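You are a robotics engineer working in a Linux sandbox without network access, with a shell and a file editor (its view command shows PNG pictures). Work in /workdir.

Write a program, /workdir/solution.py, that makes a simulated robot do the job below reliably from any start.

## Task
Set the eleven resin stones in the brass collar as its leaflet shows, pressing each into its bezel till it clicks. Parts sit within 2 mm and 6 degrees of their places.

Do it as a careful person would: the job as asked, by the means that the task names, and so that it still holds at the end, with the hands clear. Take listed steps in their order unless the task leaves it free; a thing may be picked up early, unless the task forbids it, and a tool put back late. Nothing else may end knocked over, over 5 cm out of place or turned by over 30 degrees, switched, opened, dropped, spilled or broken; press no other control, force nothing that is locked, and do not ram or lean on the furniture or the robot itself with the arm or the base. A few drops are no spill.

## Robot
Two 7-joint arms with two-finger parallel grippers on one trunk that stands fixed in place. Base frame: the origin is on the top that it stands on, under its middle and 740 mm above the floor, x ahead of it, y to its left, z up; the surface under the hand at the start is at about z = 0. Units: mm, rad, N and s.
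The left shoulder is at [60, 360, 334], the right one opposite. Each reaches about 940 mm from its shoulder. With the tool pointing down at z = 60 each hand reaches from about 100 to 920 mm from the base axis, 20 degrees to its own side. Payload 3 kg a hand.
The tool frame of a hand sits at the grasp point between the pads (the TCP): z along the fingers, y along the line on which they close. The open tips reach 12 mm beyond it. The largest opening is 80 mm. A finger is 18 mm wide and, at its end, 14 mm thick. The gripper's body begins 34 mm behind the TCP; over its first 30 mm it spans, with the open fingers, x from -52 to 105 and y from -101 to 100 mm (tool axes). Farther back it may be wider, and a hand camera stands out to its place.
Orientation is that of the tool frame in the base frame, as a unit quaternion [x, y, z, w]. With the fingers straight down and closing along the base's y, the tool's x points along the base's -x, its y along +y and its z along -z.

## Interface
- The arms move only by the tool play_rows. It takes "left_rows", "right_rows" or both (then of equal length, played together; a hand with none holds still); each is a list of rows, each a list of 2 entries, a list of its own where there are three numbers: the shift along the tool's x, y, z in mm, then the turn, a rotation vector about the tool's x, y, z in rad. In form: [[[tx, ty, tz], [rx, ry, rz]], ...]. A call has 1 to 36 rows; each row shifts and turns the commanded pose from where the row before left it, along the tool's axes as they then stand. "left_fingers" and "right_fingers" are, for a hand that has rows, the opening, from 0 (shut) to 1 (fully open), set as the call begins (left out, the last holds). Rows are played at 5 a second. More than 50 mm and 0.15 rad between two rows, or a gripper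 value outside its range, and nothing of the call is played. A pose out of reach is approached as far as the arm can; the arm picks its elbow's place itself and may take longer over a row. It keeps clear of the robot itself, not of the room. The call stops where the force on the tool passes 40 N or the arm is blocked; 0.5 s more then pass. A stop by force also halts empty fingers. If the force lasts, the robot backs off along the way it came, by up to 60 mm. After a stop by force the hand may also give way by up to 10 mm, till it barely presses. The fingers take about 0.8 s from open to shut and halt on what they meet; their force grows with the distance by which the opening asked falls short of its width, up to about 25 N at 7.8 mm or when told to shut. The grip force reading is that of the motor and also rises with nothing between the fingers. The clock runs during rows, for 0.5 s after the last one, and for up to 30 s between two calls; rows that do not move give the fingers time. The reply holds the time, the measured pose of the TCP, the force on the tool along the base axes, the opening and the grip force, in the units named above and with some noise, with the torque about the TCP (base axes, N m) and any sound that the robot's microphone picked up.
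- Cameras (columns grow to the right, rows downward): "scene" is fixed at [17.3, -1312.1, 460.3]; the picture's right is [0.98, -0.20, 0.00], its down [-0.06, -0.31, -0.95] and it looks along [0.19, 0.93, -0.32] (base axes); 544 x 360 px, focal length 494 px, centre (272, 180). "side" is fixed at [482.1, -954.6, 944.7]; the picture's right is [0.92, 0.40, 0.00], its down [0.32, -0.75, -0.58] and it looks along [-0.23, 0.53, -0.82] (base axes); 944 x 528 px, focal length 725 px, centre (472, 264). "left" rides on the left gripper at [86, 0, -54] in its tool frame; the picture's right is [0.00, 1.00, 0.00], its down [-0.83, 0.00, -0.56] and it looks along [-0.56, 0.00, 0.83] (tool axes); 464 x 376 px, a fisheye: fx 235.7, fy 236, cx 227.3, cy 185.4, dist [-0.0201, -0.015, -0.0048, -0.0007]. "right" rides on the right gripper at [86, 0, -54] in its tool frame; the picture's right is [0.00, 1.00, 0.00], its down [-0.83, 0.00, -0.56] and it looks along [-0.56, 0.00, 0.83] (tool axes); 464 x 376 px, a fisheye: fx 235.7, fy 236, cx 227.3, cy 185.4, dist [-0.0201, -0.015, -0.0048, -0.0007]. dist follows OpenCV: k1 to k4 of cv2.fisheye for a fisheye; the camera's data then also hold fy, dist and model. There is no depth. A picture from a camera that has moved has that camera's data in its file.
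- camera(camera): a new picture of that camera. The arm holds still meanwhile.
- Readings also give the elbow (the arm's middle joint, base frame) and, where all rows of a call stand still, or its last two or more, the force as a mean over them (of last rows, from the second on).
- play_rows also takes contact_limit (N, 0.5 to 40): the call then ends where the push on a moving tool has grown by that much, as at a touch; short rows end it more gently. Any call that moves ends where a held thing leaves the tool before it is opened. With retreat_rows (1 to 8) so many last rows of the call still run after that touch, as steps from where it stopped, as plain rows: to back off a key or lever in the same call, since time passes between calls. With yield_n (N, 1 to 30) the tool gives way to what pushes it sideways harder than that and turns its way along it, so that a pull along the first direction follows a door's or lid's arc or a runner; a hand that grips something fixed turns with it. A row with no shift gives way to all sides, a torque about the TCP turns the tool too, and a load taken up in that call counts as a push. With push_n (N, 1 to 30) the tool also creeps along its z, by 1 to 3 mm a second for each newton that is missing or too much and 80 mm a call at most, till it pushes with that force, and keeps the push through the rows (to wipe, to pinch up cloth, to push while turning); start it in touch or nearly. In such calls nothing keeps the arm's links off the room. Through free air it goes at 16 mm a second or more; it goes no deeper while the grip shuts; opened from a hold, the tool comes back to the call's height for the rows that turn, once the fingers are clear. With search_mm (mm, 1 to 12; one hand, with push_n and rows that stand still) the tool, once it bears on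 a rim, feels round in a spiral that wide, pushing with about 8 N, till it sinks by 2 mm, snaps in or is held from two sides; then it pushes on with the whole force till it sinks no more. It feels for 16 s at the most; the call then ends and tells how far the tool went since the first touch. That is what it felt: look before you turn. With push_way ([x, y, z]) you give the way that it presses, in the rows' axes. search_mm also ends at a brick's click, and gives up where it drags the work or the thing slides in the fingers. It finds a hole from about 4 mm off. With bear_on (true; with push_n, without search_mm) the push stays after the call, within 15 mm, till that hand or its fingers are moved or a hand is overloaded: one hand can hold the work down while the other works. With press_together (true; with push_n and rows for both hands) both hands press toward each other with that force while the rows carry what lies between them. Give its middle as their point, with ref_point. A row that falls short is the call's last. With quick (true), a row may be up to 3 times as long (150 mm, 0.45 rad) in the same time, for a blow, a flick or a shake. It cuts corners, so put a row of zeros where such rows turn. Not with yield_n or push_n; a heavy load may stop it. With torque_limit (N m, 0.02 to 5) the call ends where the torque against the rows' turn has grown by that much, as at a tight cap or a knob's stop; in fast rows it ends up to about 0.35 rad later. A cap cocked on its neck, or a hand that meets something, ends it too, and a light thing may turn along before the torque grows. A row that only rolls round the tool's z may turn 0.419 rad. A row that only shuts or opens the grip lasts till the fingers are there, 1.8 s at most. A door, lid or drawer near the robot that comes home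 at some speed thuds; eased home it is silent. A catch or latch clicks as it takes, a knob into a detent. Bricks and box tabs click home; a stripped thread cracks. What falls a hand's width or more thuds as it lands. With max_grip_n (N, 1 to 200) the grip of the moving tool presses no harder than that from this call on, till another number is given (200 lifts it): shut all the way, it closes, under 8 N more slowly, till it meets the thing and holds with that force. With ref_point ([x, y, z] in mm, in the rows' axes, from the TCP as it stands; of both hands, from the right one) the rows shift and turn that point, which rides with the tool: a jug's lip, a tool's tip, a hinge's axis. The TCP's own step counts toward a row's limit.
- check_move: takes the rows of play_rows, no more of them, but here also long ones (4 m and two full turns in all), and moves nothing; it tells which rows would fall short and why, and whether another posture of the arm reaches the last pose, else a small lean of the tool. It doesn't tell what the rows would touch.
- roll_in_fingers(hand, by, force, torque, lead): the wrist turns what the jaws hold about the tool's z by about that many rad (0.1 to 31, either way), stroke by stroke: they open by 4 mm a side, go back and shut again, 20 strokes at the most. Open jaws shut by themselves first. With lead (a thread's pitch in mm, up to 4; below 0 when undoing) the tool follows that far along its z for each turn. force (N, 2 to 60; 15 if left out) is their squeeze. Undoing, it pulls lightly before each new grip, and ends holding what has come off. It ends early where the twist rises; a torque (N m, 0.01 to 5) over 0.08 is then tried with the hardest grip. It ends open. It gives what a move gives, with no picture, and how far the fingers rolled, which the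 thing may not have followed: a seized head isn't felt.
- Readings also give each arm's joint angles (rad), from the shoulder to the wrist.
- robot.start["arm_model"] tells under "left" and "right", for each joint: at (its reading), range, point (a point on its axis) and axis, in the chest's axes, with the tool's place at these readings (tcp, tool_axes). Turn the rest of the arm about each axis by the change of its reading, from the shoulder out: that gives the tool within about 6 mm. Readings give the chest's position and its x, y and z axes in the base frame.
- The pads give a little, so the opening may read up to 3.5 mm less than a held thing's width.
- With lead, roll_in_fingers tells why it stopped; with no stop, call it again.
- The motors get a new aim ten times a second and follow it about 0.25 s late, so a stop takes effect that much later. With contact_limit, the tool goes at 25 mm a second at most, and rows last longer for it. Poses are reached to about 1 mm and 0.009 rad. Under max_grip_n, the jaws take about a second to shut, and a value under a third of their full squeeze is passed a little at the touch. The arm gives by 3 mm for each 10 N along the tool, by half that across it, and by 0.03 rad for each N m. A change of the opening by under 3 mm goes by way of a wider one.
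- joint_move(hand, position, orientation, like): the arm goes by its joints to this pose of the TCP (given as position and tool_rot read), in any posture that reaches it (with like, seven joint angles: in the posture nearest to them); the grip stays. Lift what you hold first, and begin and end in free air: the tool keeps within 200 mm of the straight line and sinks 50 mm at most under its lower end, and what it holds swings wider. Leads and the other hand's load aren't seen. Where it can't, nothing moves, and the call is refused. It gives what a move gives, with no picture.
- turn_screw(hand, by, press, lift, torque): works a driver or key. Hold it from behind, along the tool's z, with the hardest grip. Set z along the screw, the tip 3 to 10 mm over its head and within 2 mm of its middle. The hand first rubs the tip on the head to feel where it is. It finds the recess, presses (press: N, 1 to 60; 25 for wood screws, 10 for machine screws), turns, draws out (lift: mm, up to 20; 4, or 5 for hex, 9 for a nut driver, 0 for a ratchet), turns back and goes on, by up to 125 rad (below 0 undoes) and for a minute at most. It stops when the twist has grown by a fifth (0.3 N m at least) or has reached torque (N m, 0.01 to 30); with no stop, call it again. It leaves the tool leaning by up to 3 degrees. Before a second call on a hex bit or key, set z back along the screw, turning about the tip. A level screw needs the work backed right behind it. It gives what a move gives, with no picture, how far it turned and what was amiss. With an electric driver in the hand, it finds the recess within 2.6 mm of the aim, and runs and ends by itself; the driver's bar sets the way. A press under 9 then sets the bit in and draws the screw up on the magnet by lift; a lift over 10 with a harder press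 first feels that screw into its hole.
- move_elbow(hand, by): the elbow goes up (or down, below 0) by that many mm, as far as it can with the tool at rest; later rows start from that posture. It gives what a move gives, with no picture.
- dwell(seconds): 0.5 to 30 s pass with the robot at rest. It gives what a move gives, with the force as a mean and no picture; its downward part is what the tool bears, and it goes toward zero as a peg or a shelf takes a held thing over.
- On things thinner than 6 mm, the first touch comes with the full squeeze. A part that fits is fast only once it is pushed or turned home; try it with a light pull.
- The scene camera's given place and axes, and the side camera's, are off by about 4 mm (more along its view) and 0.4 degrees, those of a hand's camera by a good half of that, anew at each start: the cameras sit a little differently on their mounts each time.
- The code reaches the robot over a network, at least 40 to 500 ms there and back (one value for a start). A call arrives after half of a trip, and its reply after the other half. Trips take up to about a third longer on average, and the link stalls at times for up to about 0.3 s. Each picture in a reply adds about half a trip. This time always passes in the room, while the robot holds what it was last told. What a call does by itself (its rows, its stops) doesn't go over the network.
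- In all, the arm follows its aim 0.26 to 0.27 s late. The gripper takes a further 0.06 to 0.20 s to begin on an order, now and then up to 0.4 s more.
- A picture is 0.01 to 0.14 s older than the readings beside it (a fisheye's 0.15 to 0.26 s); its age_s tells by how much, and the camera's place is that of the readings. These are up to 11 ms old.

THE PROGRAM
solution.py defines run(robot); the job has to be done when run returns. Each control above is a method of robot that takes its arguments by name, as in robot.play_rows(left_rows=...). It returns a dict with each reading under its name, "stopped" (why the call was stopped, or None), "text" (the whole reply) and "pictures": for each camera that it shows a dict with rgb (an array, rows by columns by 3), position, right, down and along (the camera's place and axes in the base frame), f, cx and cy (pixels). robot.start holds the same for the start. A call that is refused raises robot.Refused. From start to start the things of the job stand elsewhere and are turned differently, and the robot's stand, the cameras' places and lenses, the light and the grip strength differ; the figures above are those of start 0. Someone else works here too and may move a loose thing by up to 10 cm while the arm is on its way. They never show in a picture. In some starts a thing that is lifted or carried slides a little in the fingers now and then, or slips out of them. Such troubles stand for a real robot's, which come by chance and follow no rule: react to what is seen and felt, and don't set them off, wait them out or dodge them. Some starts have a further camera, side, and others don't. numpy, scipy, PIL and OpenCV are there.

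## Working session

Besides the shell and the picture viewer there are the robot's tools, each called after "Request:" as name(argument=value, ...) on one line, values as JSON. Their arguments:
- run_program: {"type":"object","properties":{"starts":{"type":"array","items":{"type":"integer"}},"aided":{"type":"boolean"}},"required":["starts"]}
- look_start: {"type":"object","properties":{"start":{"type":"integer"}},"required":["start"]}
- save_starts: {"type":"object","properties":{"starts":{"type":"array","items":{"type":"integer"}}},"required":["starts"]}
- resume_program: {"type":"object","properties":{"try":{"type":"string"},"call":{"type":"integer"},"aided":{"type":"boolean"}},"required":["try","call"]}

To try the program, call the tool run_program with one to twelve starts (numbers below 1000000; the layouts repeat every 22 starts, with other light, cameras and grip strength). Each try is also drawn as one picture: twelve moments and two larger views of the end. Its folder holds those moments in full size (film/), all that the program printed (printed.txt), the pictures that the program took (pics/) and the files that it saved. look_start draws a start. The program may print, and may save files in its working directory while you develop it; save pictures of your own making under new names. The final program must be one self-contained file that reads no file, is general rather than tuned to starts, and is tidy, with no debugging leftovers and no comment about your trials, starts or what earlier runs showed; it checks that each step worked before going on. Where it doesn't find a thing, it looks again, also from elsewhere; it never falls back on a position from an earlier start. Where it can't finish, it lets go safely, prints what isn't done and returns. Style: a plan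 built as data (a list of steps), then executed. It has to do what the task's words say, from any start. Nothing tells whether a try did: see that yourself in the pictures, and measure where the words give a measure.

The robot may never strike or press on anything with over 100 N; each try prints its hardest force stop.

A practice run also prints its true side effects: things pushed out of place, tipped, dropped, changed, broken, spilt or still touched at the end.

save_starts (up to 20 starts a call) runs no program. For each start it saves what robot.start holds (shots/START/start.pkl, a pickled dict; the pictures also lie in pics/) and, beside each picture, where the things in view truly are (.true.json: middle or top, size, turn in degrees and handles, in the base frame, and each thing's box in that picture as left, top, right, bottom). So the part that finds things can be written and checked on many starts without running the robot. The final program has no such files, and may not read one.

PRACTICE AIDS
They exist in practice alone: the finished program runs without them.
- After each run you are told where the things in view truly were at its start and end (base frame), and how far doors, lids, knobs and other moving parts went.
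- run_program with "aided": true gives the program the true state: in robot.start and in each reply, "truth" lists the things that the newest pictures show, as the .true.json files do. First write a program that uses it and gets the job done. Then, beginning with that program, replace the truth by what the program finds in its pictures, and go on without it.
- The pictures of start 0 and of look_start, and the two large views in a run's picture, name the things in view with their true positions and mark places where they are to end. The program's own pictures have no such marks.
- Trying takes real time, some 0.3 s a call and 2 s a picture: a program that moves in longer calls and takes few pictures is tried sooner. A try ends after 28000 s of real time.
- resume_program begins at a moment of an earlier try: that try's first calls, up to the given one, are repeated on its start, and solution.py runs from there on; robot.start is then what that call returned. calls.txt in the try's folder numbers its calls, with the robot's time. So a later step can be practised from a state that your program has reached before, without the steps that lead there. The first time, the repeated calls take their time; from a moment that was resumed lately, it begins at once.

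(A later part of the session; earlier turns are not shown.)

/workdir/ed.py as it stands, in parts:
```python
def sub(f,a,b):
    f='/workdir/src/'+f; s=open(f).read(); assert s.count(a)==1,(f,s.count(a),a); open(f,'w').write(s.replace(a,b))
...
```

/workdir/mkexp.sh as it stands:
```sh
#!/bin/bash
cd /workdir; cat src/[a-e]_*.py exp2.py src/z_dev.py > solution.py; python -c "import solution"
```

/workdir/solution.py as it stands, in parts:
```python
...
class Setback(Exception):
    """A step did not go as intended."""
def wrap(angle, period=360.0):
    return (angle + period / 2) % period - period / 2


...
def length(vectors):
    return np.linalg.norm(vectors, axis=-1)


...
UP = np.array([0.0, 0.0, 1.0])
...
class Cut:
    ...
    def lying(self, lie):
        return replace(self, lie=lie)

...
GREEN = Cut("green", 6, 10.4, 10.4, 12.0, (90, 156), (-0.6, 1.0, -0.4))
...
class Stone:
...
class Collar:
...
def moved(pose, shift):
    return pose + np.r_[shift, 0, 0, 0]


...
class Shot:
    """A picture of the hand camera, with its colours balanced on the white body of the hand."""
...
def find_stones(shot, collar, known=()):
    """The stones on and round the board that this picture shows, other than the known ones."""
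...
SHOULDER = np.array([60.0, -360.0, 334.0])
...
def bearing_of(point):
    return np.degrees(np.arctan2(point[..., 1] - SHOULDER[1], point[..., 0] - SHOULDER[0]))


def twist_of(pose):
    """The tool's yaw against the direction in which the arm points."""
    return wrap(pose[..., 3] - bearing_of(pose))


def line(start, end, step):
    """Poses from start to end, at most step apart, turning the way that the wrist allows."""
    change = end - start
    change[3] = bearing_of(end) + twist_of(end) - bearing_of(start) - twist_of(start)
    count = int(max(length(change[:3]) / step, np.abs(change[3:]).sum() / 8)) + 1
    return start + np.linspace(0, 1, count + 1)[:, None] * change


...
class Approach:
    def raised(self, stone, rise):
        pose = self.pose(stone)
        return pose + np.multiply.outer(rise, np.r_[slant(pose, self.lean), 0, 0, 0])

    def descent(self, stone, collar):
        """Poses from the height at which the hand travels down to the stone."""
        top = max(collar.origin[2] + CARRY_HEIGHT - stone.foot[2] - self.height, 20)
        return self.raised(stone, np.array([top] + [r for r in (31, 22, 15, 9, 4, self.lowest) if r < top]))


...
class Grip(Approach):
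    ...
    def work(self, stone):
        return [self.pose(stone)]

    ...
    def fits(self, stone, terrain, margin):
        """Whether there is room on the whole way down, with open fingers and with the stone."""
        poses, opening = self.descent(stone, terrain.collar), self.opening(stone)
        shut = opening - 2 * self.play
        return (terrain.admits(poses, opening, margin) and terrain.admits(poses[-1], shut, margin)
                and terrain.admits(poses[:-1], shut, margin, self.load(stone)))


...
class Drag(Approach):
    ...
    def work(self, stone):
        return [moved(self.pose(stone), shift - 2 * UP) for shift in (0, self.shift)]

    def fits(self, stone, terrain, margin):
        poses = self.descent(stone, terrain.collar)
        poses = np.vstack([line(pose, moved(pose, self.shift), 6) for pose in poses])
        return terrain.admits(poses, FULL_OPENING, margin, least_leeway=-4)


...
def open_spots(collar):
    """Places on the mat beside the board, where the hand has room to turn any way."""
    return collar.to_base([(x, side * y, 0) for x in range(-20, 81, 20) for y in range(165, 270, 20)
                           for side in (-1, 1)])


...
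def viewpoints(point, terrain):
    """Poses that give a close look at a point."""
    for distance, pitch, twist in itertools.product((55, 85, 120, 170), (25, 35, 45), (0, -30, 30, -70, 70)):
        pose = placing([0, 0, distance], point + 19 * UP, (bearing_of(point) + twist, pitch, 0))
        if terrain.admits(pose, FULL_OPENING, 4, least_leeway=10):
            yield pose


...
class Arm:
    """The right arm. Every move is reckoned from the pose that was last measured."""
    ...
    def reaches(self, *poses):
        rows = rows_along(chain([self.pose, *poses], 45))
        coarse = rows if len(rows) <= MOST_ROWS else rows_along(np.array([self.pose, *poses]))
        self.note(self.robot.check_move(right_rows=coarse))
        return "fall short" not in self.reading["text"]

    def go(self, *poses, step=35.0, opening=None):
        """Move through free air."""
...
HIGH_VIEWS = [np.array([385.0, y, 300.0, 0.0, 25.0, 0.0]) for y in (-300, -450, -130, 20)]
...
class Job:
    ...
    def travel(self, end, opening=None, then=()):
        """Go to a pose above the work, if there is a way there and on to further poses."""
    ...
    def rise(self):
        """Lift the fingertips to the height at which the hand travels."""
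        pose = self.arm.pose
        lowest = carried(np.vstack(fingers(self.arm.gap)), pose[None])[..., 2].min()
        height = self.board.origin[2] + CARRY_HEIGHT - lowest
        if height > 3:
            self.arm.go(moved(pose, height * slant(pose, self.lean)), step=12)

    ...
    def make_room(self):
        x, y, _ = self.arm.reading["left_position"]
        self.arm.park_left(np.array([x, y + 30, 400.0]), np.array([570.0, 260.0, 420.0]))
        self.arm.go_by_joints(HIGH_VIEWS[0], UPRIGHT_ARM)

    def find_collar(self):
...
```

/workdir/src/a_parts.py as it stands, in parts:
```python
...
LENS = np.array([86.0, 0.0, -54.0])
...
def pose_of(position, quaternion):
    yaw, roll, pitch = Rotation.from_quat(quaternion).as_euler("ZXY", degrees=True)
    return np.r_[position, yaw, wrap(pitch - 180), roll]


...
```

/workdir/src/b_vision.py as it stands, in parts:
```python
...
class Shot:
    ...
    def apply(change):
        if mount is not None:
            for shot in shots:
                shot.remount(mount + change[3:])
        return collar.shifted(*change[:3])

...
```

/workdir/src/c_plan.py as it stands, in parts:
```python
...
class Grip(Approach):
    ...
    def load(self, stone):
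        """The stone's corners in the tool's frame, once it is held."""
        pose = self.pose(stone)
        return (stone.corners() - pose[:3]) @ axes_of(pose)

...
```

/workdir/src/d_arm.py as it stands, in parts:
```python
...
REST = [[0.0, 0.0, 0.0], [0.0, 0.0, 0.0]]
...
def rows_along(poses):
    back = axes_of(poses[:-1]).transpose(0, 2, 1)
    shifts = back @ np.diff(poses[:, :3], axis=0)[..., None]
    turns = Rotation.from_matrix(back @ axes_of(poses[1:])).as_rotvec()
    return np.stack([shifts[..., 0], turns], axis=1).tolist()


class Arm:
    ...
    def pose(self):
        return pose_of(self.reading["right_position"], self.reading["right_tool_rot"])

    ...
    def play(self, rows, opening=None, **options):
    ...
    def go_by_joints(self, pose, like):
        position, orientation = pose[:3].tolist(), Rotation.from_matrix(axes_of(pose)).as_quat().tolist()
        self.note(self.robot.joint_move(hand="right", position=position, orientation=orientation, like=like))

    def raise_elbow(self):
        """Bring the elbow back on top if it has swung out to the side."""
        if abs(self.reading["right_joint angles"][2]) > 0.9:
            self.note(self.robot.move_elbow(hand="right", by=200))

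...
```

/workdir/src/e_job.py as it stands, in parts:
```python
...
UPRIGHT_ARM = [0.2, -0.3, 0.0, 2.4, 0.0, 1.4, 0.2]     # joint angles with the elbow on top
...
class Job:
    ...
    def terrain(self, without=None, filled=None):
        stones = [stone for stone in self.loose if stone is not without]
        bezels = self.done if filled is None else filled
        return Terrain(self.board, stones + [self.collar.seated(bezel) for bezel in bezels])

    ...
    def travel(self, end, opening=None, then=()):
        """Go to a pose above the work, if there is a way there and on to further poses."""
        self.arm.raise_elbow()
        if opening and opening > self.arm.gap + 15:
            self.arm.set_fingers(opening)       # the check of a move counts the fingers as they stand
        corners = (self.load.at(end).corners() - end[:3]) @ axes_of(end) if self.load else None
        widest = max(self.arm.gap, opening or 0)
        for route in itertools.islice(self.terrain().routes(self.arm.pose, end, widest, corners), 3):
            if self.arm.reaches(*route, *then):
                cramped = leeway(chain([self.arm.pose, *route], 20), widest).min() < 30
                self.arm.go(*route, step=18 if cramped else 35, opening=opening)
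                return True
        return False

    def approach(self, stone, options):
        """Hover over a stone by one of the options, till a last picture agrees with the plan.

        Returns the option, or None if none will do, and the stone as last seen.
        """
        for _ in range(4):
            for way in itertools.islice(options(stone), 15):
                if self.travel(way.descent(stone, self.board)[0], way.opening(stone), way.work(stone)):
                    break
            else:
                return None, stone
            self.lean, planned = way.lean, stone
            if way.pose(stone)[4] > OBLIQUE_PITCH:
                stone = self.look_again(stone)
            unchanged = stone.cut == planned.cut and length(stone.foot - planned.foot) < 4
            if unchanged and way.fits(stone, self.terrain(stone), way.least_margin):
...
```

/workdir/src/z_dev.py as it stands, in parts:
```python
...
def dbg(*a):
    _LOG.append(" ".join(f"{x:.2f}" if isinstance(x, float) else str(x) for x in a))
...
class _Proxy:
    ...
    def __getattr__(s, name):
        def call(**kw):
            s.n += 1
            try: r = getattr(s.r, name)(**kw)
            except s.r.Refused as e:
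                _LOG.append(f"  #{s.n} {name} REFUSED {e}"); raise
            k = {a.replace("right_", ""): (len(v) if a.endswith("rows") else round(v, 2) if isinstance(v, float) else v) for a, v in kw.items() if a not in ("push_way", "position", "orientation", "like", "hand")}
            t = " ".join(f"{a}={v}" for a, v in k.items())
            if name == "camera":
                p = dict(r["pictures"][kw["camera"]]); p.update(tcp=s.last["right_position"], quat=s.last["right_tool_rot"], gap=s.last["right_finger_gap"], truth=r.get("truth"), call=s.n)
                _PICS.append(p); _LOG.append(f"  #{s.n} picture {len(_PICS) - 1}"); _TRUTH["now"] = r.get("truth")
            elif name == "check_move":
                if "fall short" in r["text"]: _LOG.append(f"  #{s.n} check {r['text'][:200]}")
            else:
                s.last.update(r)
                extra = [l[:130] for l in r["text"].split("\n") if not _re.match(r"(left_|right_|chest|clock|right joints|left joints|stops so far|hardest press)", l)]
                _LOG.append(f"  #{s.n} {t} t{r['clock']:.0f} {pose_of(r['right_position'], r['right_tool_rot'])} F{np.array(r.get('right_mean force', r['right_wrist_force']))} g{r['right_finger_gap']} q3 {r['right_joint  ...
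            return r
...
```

```bash
cd /workdir && ls runs/037_start317/pics | grep right.png | tr '\n' ' '; echo; awk '{print $1,$2,$4}' runs/037_start317/calls.txt | sed -n 430,640p | awk '{printf "%s:%s:%s ", $1,$2,substr($3,1,5)}' | cut -c1-4000; cat runs/037_start317/pics/007_right.json | head -c 900; cat dv.py
```

```text
000_right.png 007_right.png 021_right.png 026_right.png 031_right.png 035_right.png 040_right.png 045_right.png 050_right.png 055_right.png 060_right.png 065_right.png 082_right.png 087_right.png 091_right.png 105_right.png 114_right.png 119_right.png 125_right.png 152_right.png 156_right.png 167_right.png 176_right.png 180_right.png 191_right.png 200_right.png 205_right.png 209_right.png 223_right.png 233_right.png 237_right.png 248_right.png 258_right.png 270_right.png 282_right.png 294_right.png 298_right.png 302_right.png 316_right.png 327_right.png 331_right.png 335_right.png 349_right.png 358_right.png 362_right.png 375_right.png 387_right.png 391_right.png 402_right.png 413_right.png 417_right.png 429_right.png 439_right.png 443_right.png 454_right.png 464_right.png 468_right.png 480_right.png 492_right.png 496_right.png 511_right.png 515_right.png 519_right.png 523_right.png 542_right.png 551_right.png 562_right.png 570_right.png 583_right.png 591_right.png 
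430:698.6:play_ 431:699.6:play_ 432:699.8:camer 433:701.2:play_ 434:702.4:play_ 435:703.5:play_ 436:704.7:play_ 437:707.4:play_ 438:709.0:play_ 439:711.4:play_ 440:712.8:play_ 441:713.2:check 442:715.4:play_ 443:716.4:play_ 444:716.6:camer 445:717.6:check 446:721.0:play_ 447:722.0:play_ 448:722.2:camer 449:723.9:play_ 450:725.1:play_ 451:727.7:play_ 452:728.8:play_ 453:730.6:play_ 454:732.6:play_ 455:733.1:check 456:737.3:play_ 457:738.2:play_ 458:740.2:play_ 459:740.5:check 460:744.1:play_ 461:745.1:play_ 462:745.3:camer 463:746.0:check 464:748.3:play_ 465:749.4:play_ 466:749.6:camer 467:750.5:check 468:752.9:play_ 469:753.8:play_ 470:754.1:camer 471:755.0:check 472:758.0:play_ 473:759.0:play_ 474:759.2:camer 475:762.3:play_ 476:762.7:check 477:769.1:play_ 478:770.4:play_ 479:771.6:play_ 480:774.0:play_ 481:775.1:play_ 482:776.9:play_ 483:778.5:play_ 484:782.2:dwell 485:783.5:play_ 486:784.8:check 487:785.0:check 488:786.4:check 489:794.4:play_ 490:795.9:play_ 491:796.9:play_ 492:797.1:camer 493:799.2:play_ 494:802.4:play_ 495:804.4:play_ 496:806.1:play_ 497:806.5:check 498:810.1:play_ 499:811.1:play_ 500:811.4:camer 501:812.1:check 502:815.9:play_ 503:817.5:play_ 504:819.9:play_ 505:821.1:play_ 506:823.0:play_ 507:824.8:play_ 508:825.3:check 509:828.3:play_ 510:829.3:play_ 511:829.5:camer 512:831.3:play_ 513:835.0:play_ 514:836.9:play_ 515:838.6:play_ 516:839.1:check 517:841.2:play_ 518:842.2:play_ 519:842.5:camer 520:843.5:check 521:848.3:play_ 522:849.8:play_ 523:850.9:play_ 524:853.3:play_ 525:854.5:play_ 526:856.5:play_ 527:858.2:play_ 528:859.2:check 529:866.3:play_ 530:867.3:play_ 531:867.5:camer 532:869.7:play_ 533:873.1:play_ 534:874.9:play_ 535:876.7:play_ 536:877.2:check 537:880.8:play_ 538:881.8:play_ 539:882.0:camer 540:883.1:check 541:887.5:play_ 542:889.4:play_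 543:890.5:play_ 544:892.9:play_ 545:894.0:play_ 546:895.8:play_ 547:899.8:play_ 548:900.4:check 549:900.7:check 550:901.0:check 551:901.5:check 552:901.7:check 553:902.0:check 554:902.6:check 555:902.8:check 556:903.1:check 557:903.6:check 558:903.9:check 559:904.1:check 560:904.6:check 561:904.9:check 562:905.1:check 563:905.8:check 564:906.0:check 565:906.3:check 566:906.7:check 567:907.0:check 568:907.2:check 569:907.7:check 570:907.9:check 571:908.2:check 572:908.8:check 573:909.0:check 574:909.2:check 575:909.8:check 576:910.0:check 577:910.2:check 578:910.7:check 579:911.0:check 580:911.3:check 581:911.8:check 582:912.1:check 583:912.4:check 584:912.9:check 585:913.2:check 586:913.5:check 587:913.9:check 588:914.2:check 589:914.4:check 590:914.9:check 591:915.1:check 592:915.3:check 593:915.7:check 594:915.9:check 595:916.2:check 596:916.6:check 597:916.8:check 598:917.1:check 599:917.5:check 600:917.8:check 601:918.0:check 602:918.4:check 603:918.6:check 604:918.9:check 605:919.3:check 606:919.6:check 607:919.8:check 608:920.2:check 609:920.5:check 610:920.7:check 611:921.1:check 612:921.4:check 613:921.6:check 614:922.1:check 615:922.4:check 616:922.6:check 617:923.0:check 618:923.2:check 619:923.5:check 620:924.0:check 621:924.2:check 622:924.5:check 623:924.9:check 624:925.2:check 625:925.4:check 626:925.9:check 627:926.1:check 628:926.4:check 629:926.8:check 630:927.0:check 631:927.3:check 632:927.6:check 633:927.9:check 634:928.1:check 635:928.5:check 636:928.7:check 637:929.0:check 638:929.4:check 639:929.6:check 640:929.9:check 
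{"position": [328.6, -301.0, 387.6], "right": [-0.0056, 1.0, 0.0003], "down": [0.9873, 0.0054, 0.1585], "along": [0.1585, 0.0012, -0.9873], "f": 235.7, "cx": 227.3, "cy": 185.4, "fy": 236.0, "dist": [-0.0201, -0.015, -0.0048, -0.0007], "model": "fisheye", "age_s": 0.238}import pickle,glob,time,sys,collections,re
exec(open('src/a_parts.py').read()+open('src/b_vision.py').read())
from montage import montage
np.set_printoptions(suppress=True,linewidth=200,precision=2)
def load(d):
    pics=pickle.load(open(d+'/pics.pkl','rb')); log=open(d+'/log.txt').read()
    return pics,log
def nums(s): return [float(x) for x in re.findall(r'-?\d+\.?\d*',s)]
def mount_of(log):
    m=re.search(r'^mount (.*)',log,re.M)
    return np.array(nums(m.group(1))) if m else np.zeros(6)
def shot(p,m=np.zeros(6)): return Shot(p,pose_of(p['tcp'],p['quat']),p['gap'],m)
def held_pics(log):
    L=log.split('\n'); return [int(L[i-1].split()[-1]) for i,l in enumerate(L) if l.startswith('collar ')]
def crop(img,c,r=45,k=4):
    x,y=int(c[0]),int(c[1]); P=cv2.copyMakeBorder(img,r,r,r,r,0)[y:y+2*r,x:x+2*r]
    return cv2.resize(P.clip(0,255).astype(np.uint8)[...,::-1],None,fx=k,fy=k,interpolation=cv2.INTER_CUBIC)
```

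```bash
cd /workdir && cat > vp.py <<'E'
import sys,cv2,numpy as np,glob,json
d=glob.glob('runs/'+sys.argv[1]+'*')[0]; T=[]
for k in sys.argv[2:]:
    im=cv2.imread(f'{d}/pics/{k}_right.png'); cv2.putText(im,k,(5,20),0,0.7,(0,255,255),2); T.append(im)
    print(k,json.load(open(f'{d}/pics/{k}_right.json'))['position'])
T+=[T[0]*0]*(-len(T)%3)
cv2.imwrite('v/a.png',np.vstack([np.hstack(T[i:i+3]) for i in range(0,len(T),3)]))
E
python vp.py 037_start317 492 496 511 515 519 523 542 551 562 570 583 591; grep -c camera runs/037_start317/calls.txt; grep camera runs/037_start317/calls.txt | awk '{printf "%s ",$1}'
```

```text
492 [286.9, -326.8, 162.9]
496 [372.7, -605.6, 155.0]
511 [307.0, -561.1, 293.0]
515 [299.2, -388.8, 293.2]
519 [307.6, -221.5, 291.4]
523 [252.1, -441.6, 184.3]
542 [299.2, -544.4, 168.7]
551 [273.0, -533.5, 157.5]
562 [233.1, -499.5, 118.7]
570 [272.9, -535.2, 156.4]
583 [300.4, -544.8, 168.7]
591 [272.9, -534.4, 156.8]
69
6 17 21 25 29 33 37 41 45 49 53 66 70 74 85 93 97 102 125 129 138 146 150 160 168 172 176 189 198 202 212 222 233 244 255 259 263 276 286 290 294 307 316 320 332 343 347 358 368 372 383 393 397 407 417 421 432 444 448 462 466 470 474 492 500 511 519 531 539 
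```

View /workdir/v/a.png

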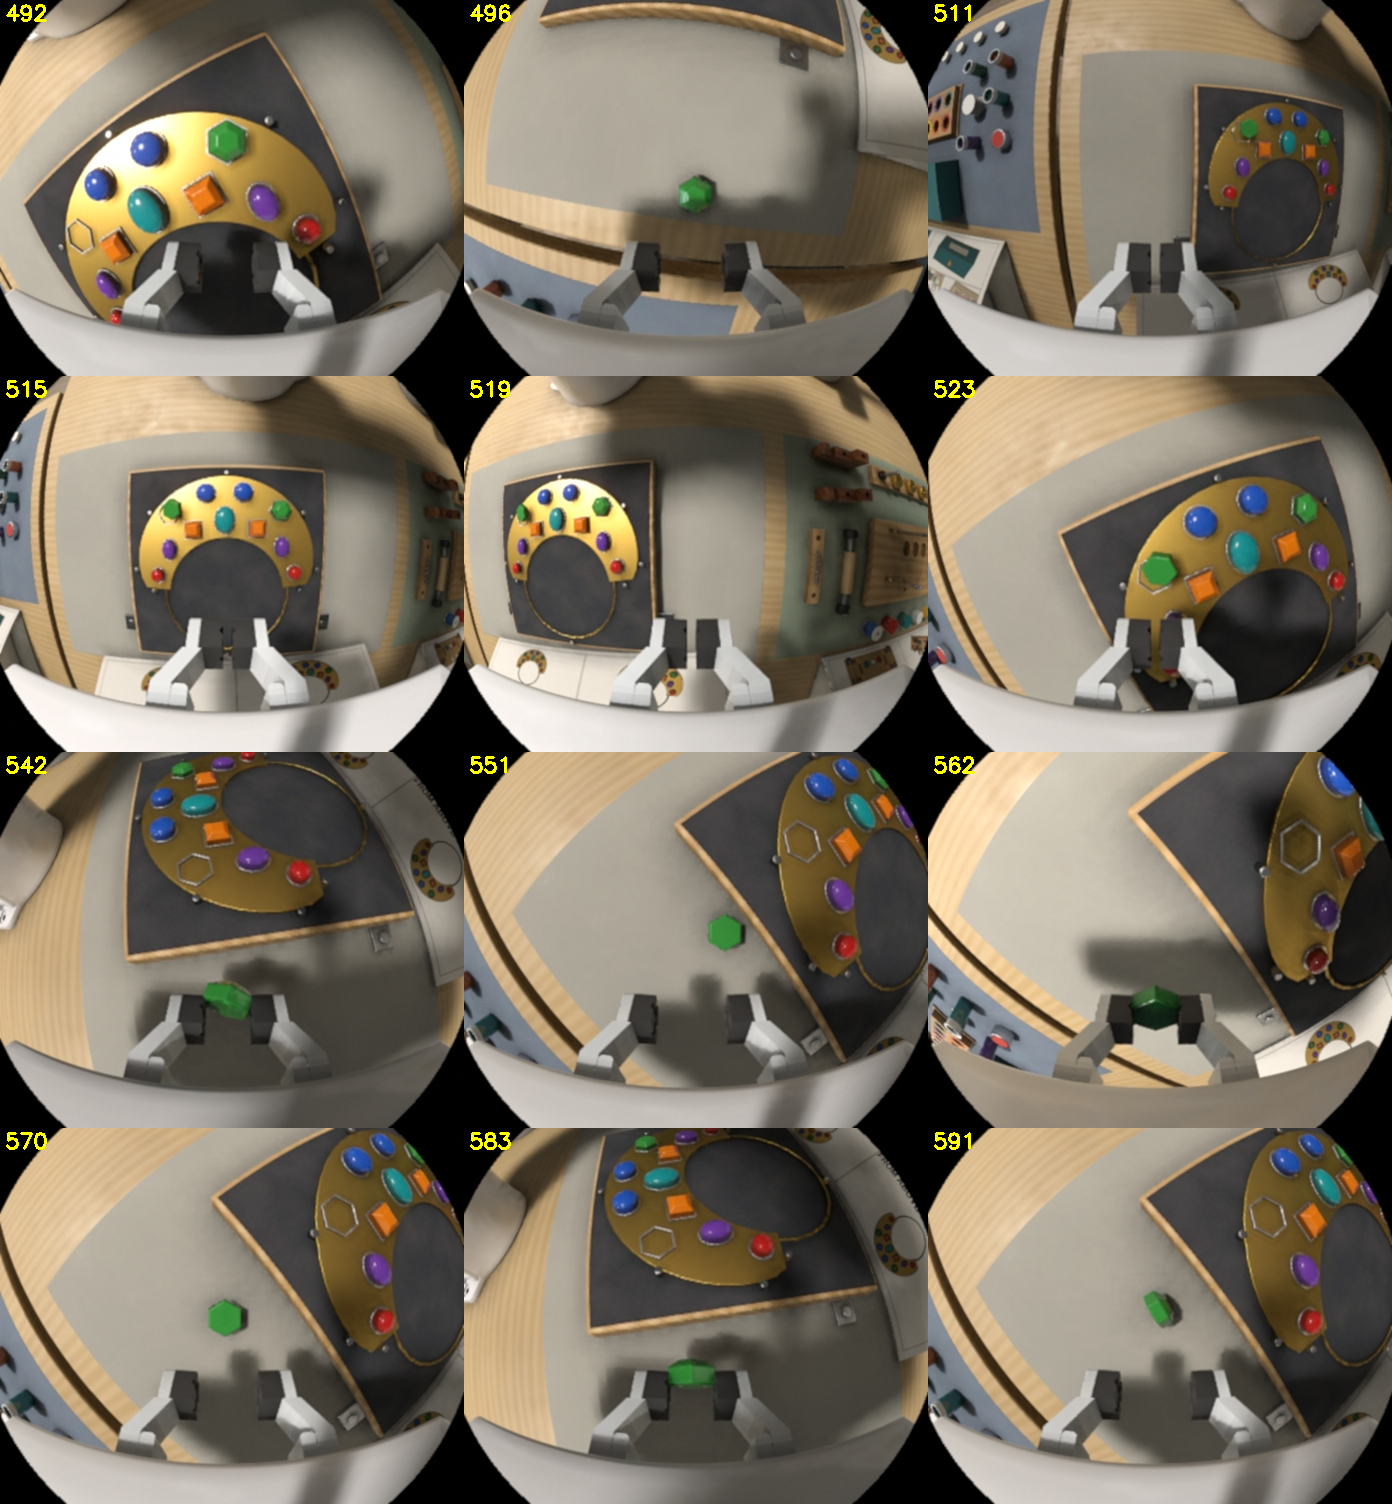

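```bash
cd /workdir && awk '$1>547 && $4!="check_move"' runs/037_start317/calls.txt | tr '\n' ';'; cat > exp4.py <<'E'

def run(robot):
    arm = Arm(robot)
    print(np.round(arm.pose,1), arm.reading["right_joint angles"], arm.reading["right_elbow"], arm.gap)
    p = arm.pose
    for name, q in (("up", moved(p, 25*UP)), ("righted", np.r_[p[:3]+25*UP, p[3], 25, 0]), ("tipped", np.r_[p[:3], p[3], 49, 0]), ("high", HIGH_VIEWS[0])):
        ok = arm.reaches(q)
        print(name, ok, arm.reading["text"][:500].replace("\n", " | "))
    print([j["range"] for j in robot.start.get("arm_model", {}).get("right", {}).get("joints", [])] if isinstance(robot.start.get("arm_model", {}).get("right"), dict) else None)
E
cat src/[a-e]_*.py exp4.py | grep -v '#DBG' > solution.py; python -c "import solution"
```

```text
692 951.4 s play_rows;693 953.1 s play_rows;694 955.0 s play_rows;734 968.8 s play_rows;774 982.8 s play_rows;814 996.5 s play_rows;854 1010.5 s play_rows;894 1024.0 s play_rows;937 1037.9 s play_rows;
```

Request:
resume_program(try="037_start317", call=547)

```text
start 317: the program ran to its end; ended at 906 s after 4 calls; force stops 6, the hardest at 55 N; side effects: none; picture: runs/038_start317/film.png
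truly, at the start (base frame, mm): oval teal stone middle [162.0, -613.0, 6.0], turned 15.0 degrees; square orange stone middle [180.0, -284.0, 6.0], turned -88.0 degrees; square orange stone middle [177.0, -541.0, 6.0], turned -145.0 degrees; oval purple stone middle [357.0, -580.0, 6.0], turned -66.0 degrees; oval purple stone middle [168.0, -203.0, 6.0], turned -114.0 degrees; round red stone middle [311.0, -558.0, 6.0], turned -58.0 degrees; round red stone middle [228.0, -137.0, 6.0], turned -112.0 degrees; round blue stone middle [216.0, -326.0, 6.0], turned -59.0 degrees; round blue stone middle [284.0, -645.0, 6.0], turned -112.0 degrees; six-sided green stone middle [369.0, -223.0, 6.0], turned -85.0 degrees; six-sided green stone middle [394.0, -178.0, 6.0], turned -66.0 degrees; vial stopper middle [95.0, -814.0, 9.0], turned 90.0 degrees; orange bead vial middle [170.0, -785.0, 23.0], turned -90.0 degrees; green bead vial middle [170.0, -845.0, 23.0], turned -90.0 degrees; vial stopper middle [95.0, -870.0, 9.0], turned 90.0 degrees; teal bead vial middle [230.0, -785.0, 23.0], turned -90.0 degrees
truly, at the end (base frame, mm): oval teal stone middle [301.0, -389.0, 30.0], turned 88.0 degrees; square orange stone middle [311.0, -352.0, 29.0], turned -89.0 degrees; square orange stone middle [311.0, -425.0, 31.0], turned -180.0 degrees; oval purple stone middle [340.0, -585.0, 6.0], turned -73.0 degrees; oval purple stone middle [330.0, -322.0, 32.0], turned 91.0 degrees; round red stone middle [311.0, -558.0, 6.0], turned -58.0 degrees; round red stone middle [228.0, -137.0, 6.0], turned -112.0 degrees; round blue stone middle [322.0, -163.0, 6.0], turned 12.0 degrees; round blue stone middle [284.0, -645.0, 6.0], turned -112.0 degrees; six-sided green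 stone middle [384.0, -641.0, 6.0], turned 163.0 degrees; six-sided green stone middle [394.0, -178.0, 6.0], turned -66.0 degrees; vial stopper middle [95.0, -814.0, 9.0], turned 90.0 degrees; vial stopper middle [95.0, -870.0, 9.0], turned 90.0 degrees; vial stopper middle [95.0, -926.0, 9.0], turned 90.0 degrees; orange bead vial middle [170.0, -785.0, 23.0], turned -90.0 degrees; green bead vial middle [170.0, -845.0, 23.0], turned -90.0 degrees
[ 2.950e+01 -8.045e+02  6.290e+01 -1.573e+02 -1.170e+01  5.000e-01] [-0.565, 0.511, -0.841, 2.562, 0.777, 0.248, 0.658] [196.3, -520.2, 583.0] 0.0
up True every row is in reach
righted True every row is in reach
tipped True every row is in reach
high True every row is in reach
[]
```

```bash
cd /workdir && cat > cp.py <<'E'
import sys,json,glob
exec(open('src/a_parts.py').read())
d=glob.glob('runs/'+sys.argv[1]+'*')[0]
np.set_printoptions(suppress=True,precision=1)
C=np.array([[0,1,0],[-0.83,0,-0.56],[-0.56,0,0.83]]).T
for k in sys.argv[2:]:
    j=json.load(open(f'{d}/pics/{k}_right.json'))
    A=np.array([j[x] for x in ('right','down','along')]).T
    R=Rotation.from_matrix(A@np.linalg.inv(C))
    p=pose_of(np.array(j['position'])-R.apply(LENS),R.as_quat()); print(k,p.round(1).tolist())
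E
python cp.py 037_start317 523 542 551 562 570 583 591; sed -n 1,60p exp3.py
```

```text
523 [303.7, -463.0, 99.5, -22.6, 24.5, 0.1]
542 [296.5, -559.7, 68.3, -99.0, 49.1, -0.1]
551 [315.7, -568.7, 72.3, -39.2, 24.9, -0.2]
562 [299.9, -554.2, 65.2, -39.2, -0.3, -0.1]
570 [315.9, -570.2, 71.3, -39.2, 24.8, 0.1]
583 [297.9, -561.2, 68.5, -98.8, 48.5, 0.0]
591 [315.8, -569.6, 71.7, -39.2, 24.8, -0.1]


PLAN[:] = [s for s in PLAN[:11] if not s.name.startswith("lay out") or "red" in s.name or "blue" in s.name]
```

```bash
cd /workdir && cat > exp4.py <<'E'

def run(robot):
    np.set_printoptions(suppress=True, precision=1, linewidth=200)
    job = Job(robot); arm = job.arm
    job.make_room(); job.find_collar()
    def show(tag): print(tag, arm.pose, arm.reading["right_joint angles"], arm.reading["right_elbow"])
    foot = np.array([291.0, -550.0, 0.0])
    for k in range(2):
        job.travel(np.array([315.7, -568.7, 72.3, -39.2, 25, 0])); show("look")
        stone = Stone(GREEN.lying(180), foot, -99.0 - 90); grip = Grip(90.0, -32, lean=0.0, height=2.0)
        print(job.travel(grip.descent(stone, job.board)[0], 30, grip.work(stone))); show("over")
        arm.go(grip.raised(stone, 20)); job.lean = 0; job.rise()
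        print(job.travel(np.array([297.9, -561.2, 68.5, -98.8, 49, 0.0]))); show("tipped")
    job.travel(np.array([315.7, -568.7, 72.3, -39.2, 25, 0])); show("look")
    for yaw in (-99.0, 81.0):
        stone = Stone(GREEN.lying(90), foot, yaw - 90); grip = Grip(90.0, -10, lean=0.0, height=3.0)
        print(job.travel(grip.descent(stone, job.board)[0], 30, grip.work(stone))); show("over")
        arm.go(grip.raised(stone, 20)); job.lean = 0; job.rise(); show("risen")
        p = arm.pose
        for name, q in (("up", moved(p, 25*UP)), ("righted", np.r_[p[:3]+25*UP, p[3], 25, 0]), ("tipped", np.r_[p[:3], p[3], 49, 0]), ("high", HIGH_VIEWS[0])):
            print(name, arm.reaches(q), arm.reading["text"][:400].replace("\n", " | "))
        break
    import json; m = robot.start["arm_model"]["right"]; print(str(m)[:1500])
E
cat src/[a-e]_*.py exp4.py | grep -v '#DBG' > solution.py; python -c "import solution"; python - <<'E'
import json,sys,cv2
exec(open('/workdir/dv.py').read())
d='runs/037_start317/pics/'
C=np.array([[0,1,0],[-0.83,0,-0.56],[-0.56,0,0.83]]).T
j=json.load(open(d+'591_right.json')); j['rgb']=cv2.imread(d+'591_right.png')[...,::-1]
s=Shot(j,np.array([315.8, -569.6, 71.7, -39.2, 24.8, -0.1]),28,np.zeros(6))
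c=Collar(np.array([300,-392,0.]),1.0)
for st in find_stones(s,c):
    if st.cut.name=='green': print(st.cut.lie,st.foot,st.yaw,st.match)
E
```

```text
0 [ 282.46 -338.05   25.3 ] 2.265549365680882 0.7916666666666666
90 [ 288.1  -546.69    0.  ] 170.40610965225144 0.7291666666666666
```

Request:
run_program(starts=[317], aided=true)

```text
start 317: the program ran to its end; ended at 57 s after 34 calls; force stops 0; side effects: none; picture: runs/039_start317/film.png
truly, at the start (base frame, mm): oval teal stone middle [162.0, -613.0, 6.0], turned 15.0 degrees; square orange stone middle [180.0, -284.0, 6.0], turned -88.0 degrees; square orange stone middle [177.0, -541.0, 6.0], turned -145.0 degrees; oval purple stone middle [357.0, -580.0, 6.0], turned -66.0 degrees; oval purple stone middle [168.0, -203.0, 6.0], turned -114.0 degrees; round red stone middle [311.0, -558.0, 6.0], turned -58.0 degrees; round red stone middle [228.0, -137.0, 6.0], turned -112.0 degrees; round blue stone middle [216.0, -326.0, 6.0], turned -59.0 degrees; round blue stone middle [284.0, -645.0, 6.0], turned -112.0 degrees; six-sided green stone middle [369.0, -223.0, 6.0], turned -85.0 degrees; six-sided green stone middle [394.0, -178.0, 6.0], turned -66.0 degrees; vial stopper middle [95.0, -814.0, 9.0], turned 90.0 degrees; orange bead vial middle [170.0, -785.0, 23.0], turned -90.0 degrees; green bead vial middle [170.0, -845.0, 23.0], turned -90.0 degrees; vial stopper middle [95.0, -870.0, 9.0], turned 90.0 degrees; teal bead vial middle [230.0, -785.0, 23.0], turned -90.0 degrees
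truly, at the end (base frame, mm): oval teal stone middle [162.0, -613.0, 6.0], turned 15.0 degrees; square orange stone middle [180.0, -284.0, 6.0], turned -88.0 degrees; square orange stone middle [177.0, -541.0, 6.0], turned -145.0 degrees; oval purple stone middle [357.0, -580.0, 6.0], turned -66.0 degrees; oval purple stone middle [168.0, -203.0, 6.0], turned -114.0 degrees; round red stone middle [311.0, -558.0, 6.0], turned -58.0 degrees; round red stone middle [228.0, -137.0, 6.0], turned -112.0 degrees; round blue stone middle [216.0, -326.0, 6.0], turned -59.0 degrees; round blue stone middle [284.0, -645.0, 6.0], turned -112.0 degrees; six-sided green stone middle [369.0, -223.0, 6.0], turned -85.0 degrees; six-sided green stone middle [394.0, -178.0, 6.0], turned -66.0 degrees; brass collar middle [358.0, -390.0, 23.0], turned -90.0 degrees; clasp tin middle [290.0, -785.0, 9.0], turned -90.0 degrees; teal bead vial middle [230.0, -785.0, 23.0], turned -90.0 degrees; orange bead vial middle [170.0, -785.0, 23.0], turned -90.0 degrees; purple bead vial middle [290.0, -845.0, 23.0], turned -90.0 degrees
look [ 316.1 -568.    72.6  -39.3   24.9    0.1] [-0.295, 0.175, -0.367, 2.642, 0.099, 0.775, -0.073] [173.1, -426.9, 632.9]
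True
over [ 291.6 -546.9   64.6  -98.9  -31.8    0.1] [0.773, 0.611, -0.702, 2.733, 2.075, -0.175, -0.208] [265.6, -233.7, 556.1]
False
tipped [ 290.  -544.6   65.7  -98.9  -32.     0.1] [0.777, 0.6, -0.693, 2.745, 2.056, -0.185, -0.178] [260.1, -240.5, 559.3]
look [ 316.5 -569.1   71.8  -39.5   25.    -0. ] [0.49, 0.394, -1.075, 2.615, 0.496, 0.86, -0.367] [230.6, -348.6, 611.8]
True
over [ 291.3 -545.6   65.5  -99.   -32.1    0.1] [0.956, 0.565, -0.878, 3.016, 0.885, -0.141, 0.983] [234.8, -222.5, 571.7]
True
tipped [ 297.1 -560.6   68.3  -98.7   49.     0. ] [-0.103, 0.447, -0.826, 2.525, 0.885, 1.293, 0.023] [240.0, -442.6, 597.2]
look [ 317.1 -569.    72.3  -39.2   24.9    0.3] [0.255, 0.271, -0.876, 2.628, 0.318, 0.806, -0.239] [206.3, -385.3, 621.0]
True
over [ 289.  -551.    64.9  -99.   -10.1   -0.2] [0.613, 0.194, -0.974, 3.019, 0.653, -0.024, 0.726] [186.3, -353.0, 635.3]
risen [ 291.3 -550.7   62.9  -98.9  -10.2   -0.1] [0.548, 0.199, -0.901, 3.009, 0.668, -0.028, 0.717] [191.6, -359.9, 632.6]
up True every row is in reach
righted True every row is in reach
tipped True every row is in reach
high True every row is in reach
{'at': [-1.49522, -0.37437, -0.05201, 2.49495, -0.02234, 1.02067, -1.53188], 'range': [[-2.86234, 2.86234], [-1.72788, 1.72788], [-2.86234, 2.86234], [0.10472, 3.03687], [-2.86234, 2.86234], [-0.57596, 3.12414], [-3.64774, 2.07694]], 'point': [[60.0, -360.0, 0.0], [60.0, -360.0, 0.0], [51.3, -244.8, 294.2], [52.8, -321.6, 324.3], [65.3, -691.8, 193.8], [65.3, -691.8, 193.8], [68.7, -779.8, 86.8]], 'axis': [[0.0, 0.0, 1.0], [0.9971, 0.0755, 0.0], [-0.0276, 0.3646, 0.9308], [0.9995, 0.0271, 0.019], [0.033, -0.8518, -0.5228], [0.9993, 0.0387, 0.0], [0.0, 0.0, -1.0]], 'slides': [False, False, False, False, False, False, False], 'tcp': [68.7, -779.8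, -13.2], 'tool_axes': [[-1.0, 0.0001, 0.0], [0.0001, 1.0, 0.0], [0.0, 0.0, -1.0]]}
```

```bash
cd /workdir && python - <<'E'
from ed import *
sub('d_arm.py','''    def raise_elbow(self):
''','''    def wound_up(self):
        """Whether the wrist has turned over, or is so straight that it may do so."""
        roll, bend = self.reading["right_joint angles"][4:6]
        return abs(roll) > 1.5 or bend < 0.2

    def raise_elbow(self):
''')
sub('e_job.py','''                self.arm.go(*route, step=18 if cramped else 35, opening=opening)
                return True
        return False
''','''                self.arm.go(*route, step=18 if cramped else 35, opening=opening)
                return True
        if self.arm.wound_up():
            self.unwind()
            return self.travel(end, opening, then)
        return False

    def unwind(self):
        """Rise well clear of the work, and go by the joints to the arm's usual posture."""
        arm, home = self.arm, HIGH_VIEWS[0]
        dbg("UNWIND", arm.reading["right_joint angles"])  #DBG
        above = np.r_[home[:3], bearing_of(home) + twist_of(arm.pose), arm.pose[4:]]
        arm.play(rows_along(line(arm.pose, above, 25)) + [REST])
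        if arm.pose[2] < home[2] / 2:
            raise Setback("the arm cannot rise")
        arm.go_by_joints(home, UPRIGHT_ARM)
        if arm.wound_up():
            raise Setback("the wrist does not turn back")
''')
sub('z_dev.py','''q3 {r['right_joint angles'][2]:.1f} ''','''q3 {r['right_joint angles'][2]:.1f} Q{np.array(r['right_joint angles'])} ''')
E
cat > exp4.py <<'E'

def run(robot):
    job = Job(robot); arm = job.arm
    job.make_room(); job.find_collar()
    rng = np.random.default_rng(int(abs(robot.start["right_wrist_force"][0]*1000+robot.start["left_position"][0]*10)))
    spots = open_spots(job.board); n = bad = 0
    for spot in spots[rng.permutation(len(spots))][:200]:
        if length((spot - SHOULDER)[:2]) > 340: continue
        yaw = bearing_of(spot) + rng.choice([-80, -60, 60, 80])
        if not all(Grip(90.0, p, lean=0.0, height=3.0).fits(Stone(GREEN.lying(90), spot, yaw - 90), job.terrain(), 4) for p in (-32, -10, 49)): continue
        n += 1
        if n > 14: break
        for pitch in (-32, -10):
            try:
                any(job.travel(p) for p in itertools.islice(viewpoints(spot, job.terrain()), 6))
                stone = Stone(GREEN.lying(90), spot, yaw - 90); grip = Grip(90.0, pitch, lean=0.0, height=3.0)
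                if not job.travel(grip.descent(stone, job.board)[0], 30, grip.work(stone)): dbg("NOWAY over"); continue
                arm.go(grip.raised(stone, 20)); job.lean = 0; job.rise()
                dbg("AT", spot, wrap(yaw - bearing_of(spot)), pitch, arm.reading["right_joint angles"])
                tip = replace(grip, pitch=49)
                if not job.travel(tip.descent(stone, job.board)[0], then=tip.work(stone)): dbg("NOWAY tipped"); bad += 1
            except (Setback, robot.Refused) as e: dbg("SETBACK", e); bad += 1
    print("tried", n, "bad", bad)
E
cat src/[a-e]_*.py exp4.py src/z_dev.py > solution.py; python -c "import solution"
```

```text
(no output)
```

Request:
run_program(starts=[317,315,311], aided=true)

```text
start 317: the program ran to its end; ended at 10 s after 6 calls; force stops 0; side effects: none; picture: runs/040_start317/film.png
truly, at the start (base frame, mm): oval teal stone middle [162.0, -613.0, 6.0], turned 15.0 degrees; square orange stone middle [180.0, -284.0, 6.0], turned -88.0 degrees; square orange stone middle [177.0, -541.0, 6.0], turned -145.0 degrees; oval purple stone middle [357.0, -580.0, 6.0], turned -66.0 degrees; oval purple stone middle [168.0, -203.0, 6.0], turned -114.0 degrees; round red stone middle [311.0, -558.0, 6.0], turned -58.0 degrees; round red stone middle [228.0, -137.0, 6.0], turned -112.0 degrees; round blue stone middle [216.0, -326.0, 6.0], turned -59.0 degrees; round blue stone middle [284.0, -645.0, 6.0], turned -112.0 degrees; six-sided green stone middle [369.0, -223.0, 6.0], turned -85.0 degrees; six-sided green stone middle [394.0, -178.0, 6.0], turned -66.0 degrees; vial stopper middle [95.0, -814.0, 9.0], turned 90.0 degrees; orange bead vial middle [170.0, -785.0, 23.0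], turned -90.0 degrees; green bead vial middle [170.0, -845.0, 23.0], turned -90.0 degrees; vial stopper middle [95.0, -870.0, 9.0], turned 90.0 degrees; teal bead vial middle [230.0, -785.0, 23.0], turned -90.0 degrees
truly, at the end (base frame, mm): oval teal stone middle [162.0, -613.0, 6.0], turned 15.0 degrees; square orange stone middle [180.0, -284.0, 6.0], turned -88.0 degrees; square orange stone middle [177.0, -541.0, 6.0], turned -145.0 degrees; oval purple stone middle [357.0, -580.0, 6.0], turned -66.0 degrees; oval purple stone middle [168.0, -203.0, 6.0], turned -114.0 degrees; round red stone middle [311.0, -558.0, 6.0], turned -58.0 degrees; round red stone middle [228.0, -137.0, 6.0], turned -112.0 degrees; round blue stone middle [216.0, -326.0, 6.0], turned -59.0 degrees; round blue stone middle [284.0, -645.0, 6.0], turned -112.0 degrees; six-sided green stone middle [369.0, -223.0, 6.0], turned -85.0 degrees; six-sided green stone middle [394.0, -178.0, 6.0], turned -66.0 degrees; brass collar middle [358.0, -390.0, 23.0], turned -90.0 degrees; collar leaflet middle [590.0, -374.0, 133.0], turned -87.0 degrees; loom leaflet middle [614.0, 205.0, 133.0], turned -90.0 degrees; comb bar middle [365.0, -50.0, 10.0], turned -90.0 degrees; white bead pot middle [475.0, 263.0, 16.0], turned -90.0 degrees
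tried 0 bad 0

start 315: the program ran to its end; ended at 57 s after 25 calls; force stops 0; side effects: none; picture: runs/040_start315/film.png
truly, at the start (base frame, mm): oval teal stone middle [415.0, -643.0, 6.0], turned -43.0 degrees; square orange stone middle [135.0, -258.0, 6.0], turned -39.0 degrees; square orange stone middle [173.0, -549.0, 6.0], turned -137.0 degrees; oval purple stone middle [362.0, -595.0, 6.0], turned -31.0 degrees; oval purple stone middle [200.0, -201.0, 6.0], turned -148.0 degrees; round red stone middle [254.0, -524.0, 6.0], turned -120.0 degrees; round red stone middle [242.0, -205.0, 6.0], turned -126.0 degrees; round blue stone middle [216.0, -257.0, 6.0], turned -80.0 degrees; round blue stone middle [215.0, -602.0, 6.0], turned -126.0 degrees; six-sided green stone middle [371.0, -210.0, 6.0], turned -92.0 degrees; six-sided green stone middle [423.0, -211.0, 6.0], turned -17.0 degrees; vial stopper middle [95.0, -814.0, 9.0], turned 90.0 degrees; orange bead vial middle [170.0, -785.0, 23.0], turned -90.0 degrees; vial stopper middle [95.0, -870.0, 9.0], turned 90.0 degrees; green bead vial middle [170.0, -845.0, 23.0], turned -90.0 degrees; loom leaflet middle [614.0, 205.0, 133.0], turned -90.0 degrees
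truly, at the end (base frame, mm): oval teal stone middle [415.0, -643.0, 6.0], turned -43.0 degrees; square orange stone middle [135.0, -258.0, 6.0], turned -39.0 degrees; square orange stone middle [173.0, -549.0, 6.0], turned -137.0 degrees; oval purple stone middle [362.0, -595.0, 6.0], turned -31.0 degrees; oval purple stone middle [200.0, -201.0, 6.0], turned -148.0 degrees; round red stone middle [254.0, -524.0, 6.0], turned -120.0 degrees; round red stone middle [242.0, -205.0, 6.0], turned -126.0 degrees; round blue stone middle [216.0, -257.0, 6.0], turned -80.0 degrees; round blue stone middle [215.0, -602.0, 6.0], turned -126.0 degrees; six-sided green stone middle [371.0, -210.0, 6.0], turned -92.0 degrees; six-sided green stone middle [423.0, -211.0, 6.0], turned -17.0 degrees; comb bar middle [365.0, -50.0, 10.0], turned -90.0 degrees; loom cheek middle [264.0, -14.0, 26.0], turned -86.0 degrees; loom cheek middle [206.0, -14.0, 26.0], turned -94.0 degrees; brass collar middle [358.0, -390.0, 23.0], turned -90.0 degrees; warp roller middle [373.0, 10.0, 12.0], turned -90.0 degrees
tried 1 bad 0

start 311: the program ran to its end; ended at 8 s after 6 calls; force stops 0; side effects: none; picture: runs/040_start311/film.png
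truly, at the start (base frame, mm): oval teal stone middle [411.0, -441.0, 6.0], turned -40.0 degrees; square orange stone middle [118.0, -78.0, 6.0], turned -72.0 degrees; square orange stone middle [170.0, -250.0, 6.0], turned -120.0 degrees; oval purple stone middle [352.0, -356.0, 6.0], turned -46.0 degrees; oval purple stone middle [202.0, -79.0, 6.0], turned -154.0 degrees; round red stone middle [167.0, -350.0, 6.0], turned -81.0 degrees; round red stone middle [365.0, -41.0, 6.0], turned -117.0 degrees; round blue stone middle [265.0, -45.0, 6.0], turned -80.0 degrees; round blue stone middle [195.0, -294.0, 6.0], turned -81.0 degrees; six-sided green stone middle [419.0, -5.0, 6.0], turned -98.0 degrees; six-sided green stone middle [284.0, 49.0, 6.0], turned -20.0 degrees; collar leaflet middle [586.0, -169.0, 133.0], turned -91.0 degrees; brass collar middle [358.0, -190.0, 23.0], turned -90.0 degrees; comb bar middle [365.0, 150.0, 10.0], turned -90.0 degrees; clasp tin middle [290.0, -585.0, 9.0], turned -90.0 degrees; purple bead vial middle [290.0, -645.0, 23.0], turned -90.0 degrees
truly, at the end (base frame, mm): oval teal stone middle [411.0, -441.0, 6.0], turned -40.0 degrees; square orange stone middle [118.0, -78.0, 6.0], turned -72.0 degrees; square orange stone middle [170.0, -250.0, 6.0], turned -120.0 degrees; oval purple stone middle [352.0, -356.0, 6.0], turned -46.0 degrees; oval purple stone middle [202.0, -79.0, 6.0], turned -154.0 degrees; round red stone middle [167.0, -350.0, 6.0], turned -81.0 degrees; round red stone middle [365.0, -41.0, 6.0], turned -117.0 degrees; round blue stone middle [265.0, -45.0, 6.0], turned -80.0 degrees; round blue stone middle [195.0, -294.0, 6.0], turned -81.0 degrees; six-sided green stone middle [419.0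, -5.0, 6.0], turned -98.0 degrees; six-sided green stone middle [284.0, 49.0, 6.0], turned -20.0 degrees; brass collar middle [358.0, -190.0, 23.0], turned -90.0 degrees; collar leaflet middle [586.0, -169.0, 133.0], turned -91.0 degrees; loom leaflet middle [614.0, 405.0, 133.0], turned -90.0 degrees; blue thread spool middle [475.0, 290.0, 18.0], turned -90.0 degrees; clasp tin middle [290.0, -585.0, 9.0], turned -90.0 degrees
tried 0 bad 0
```

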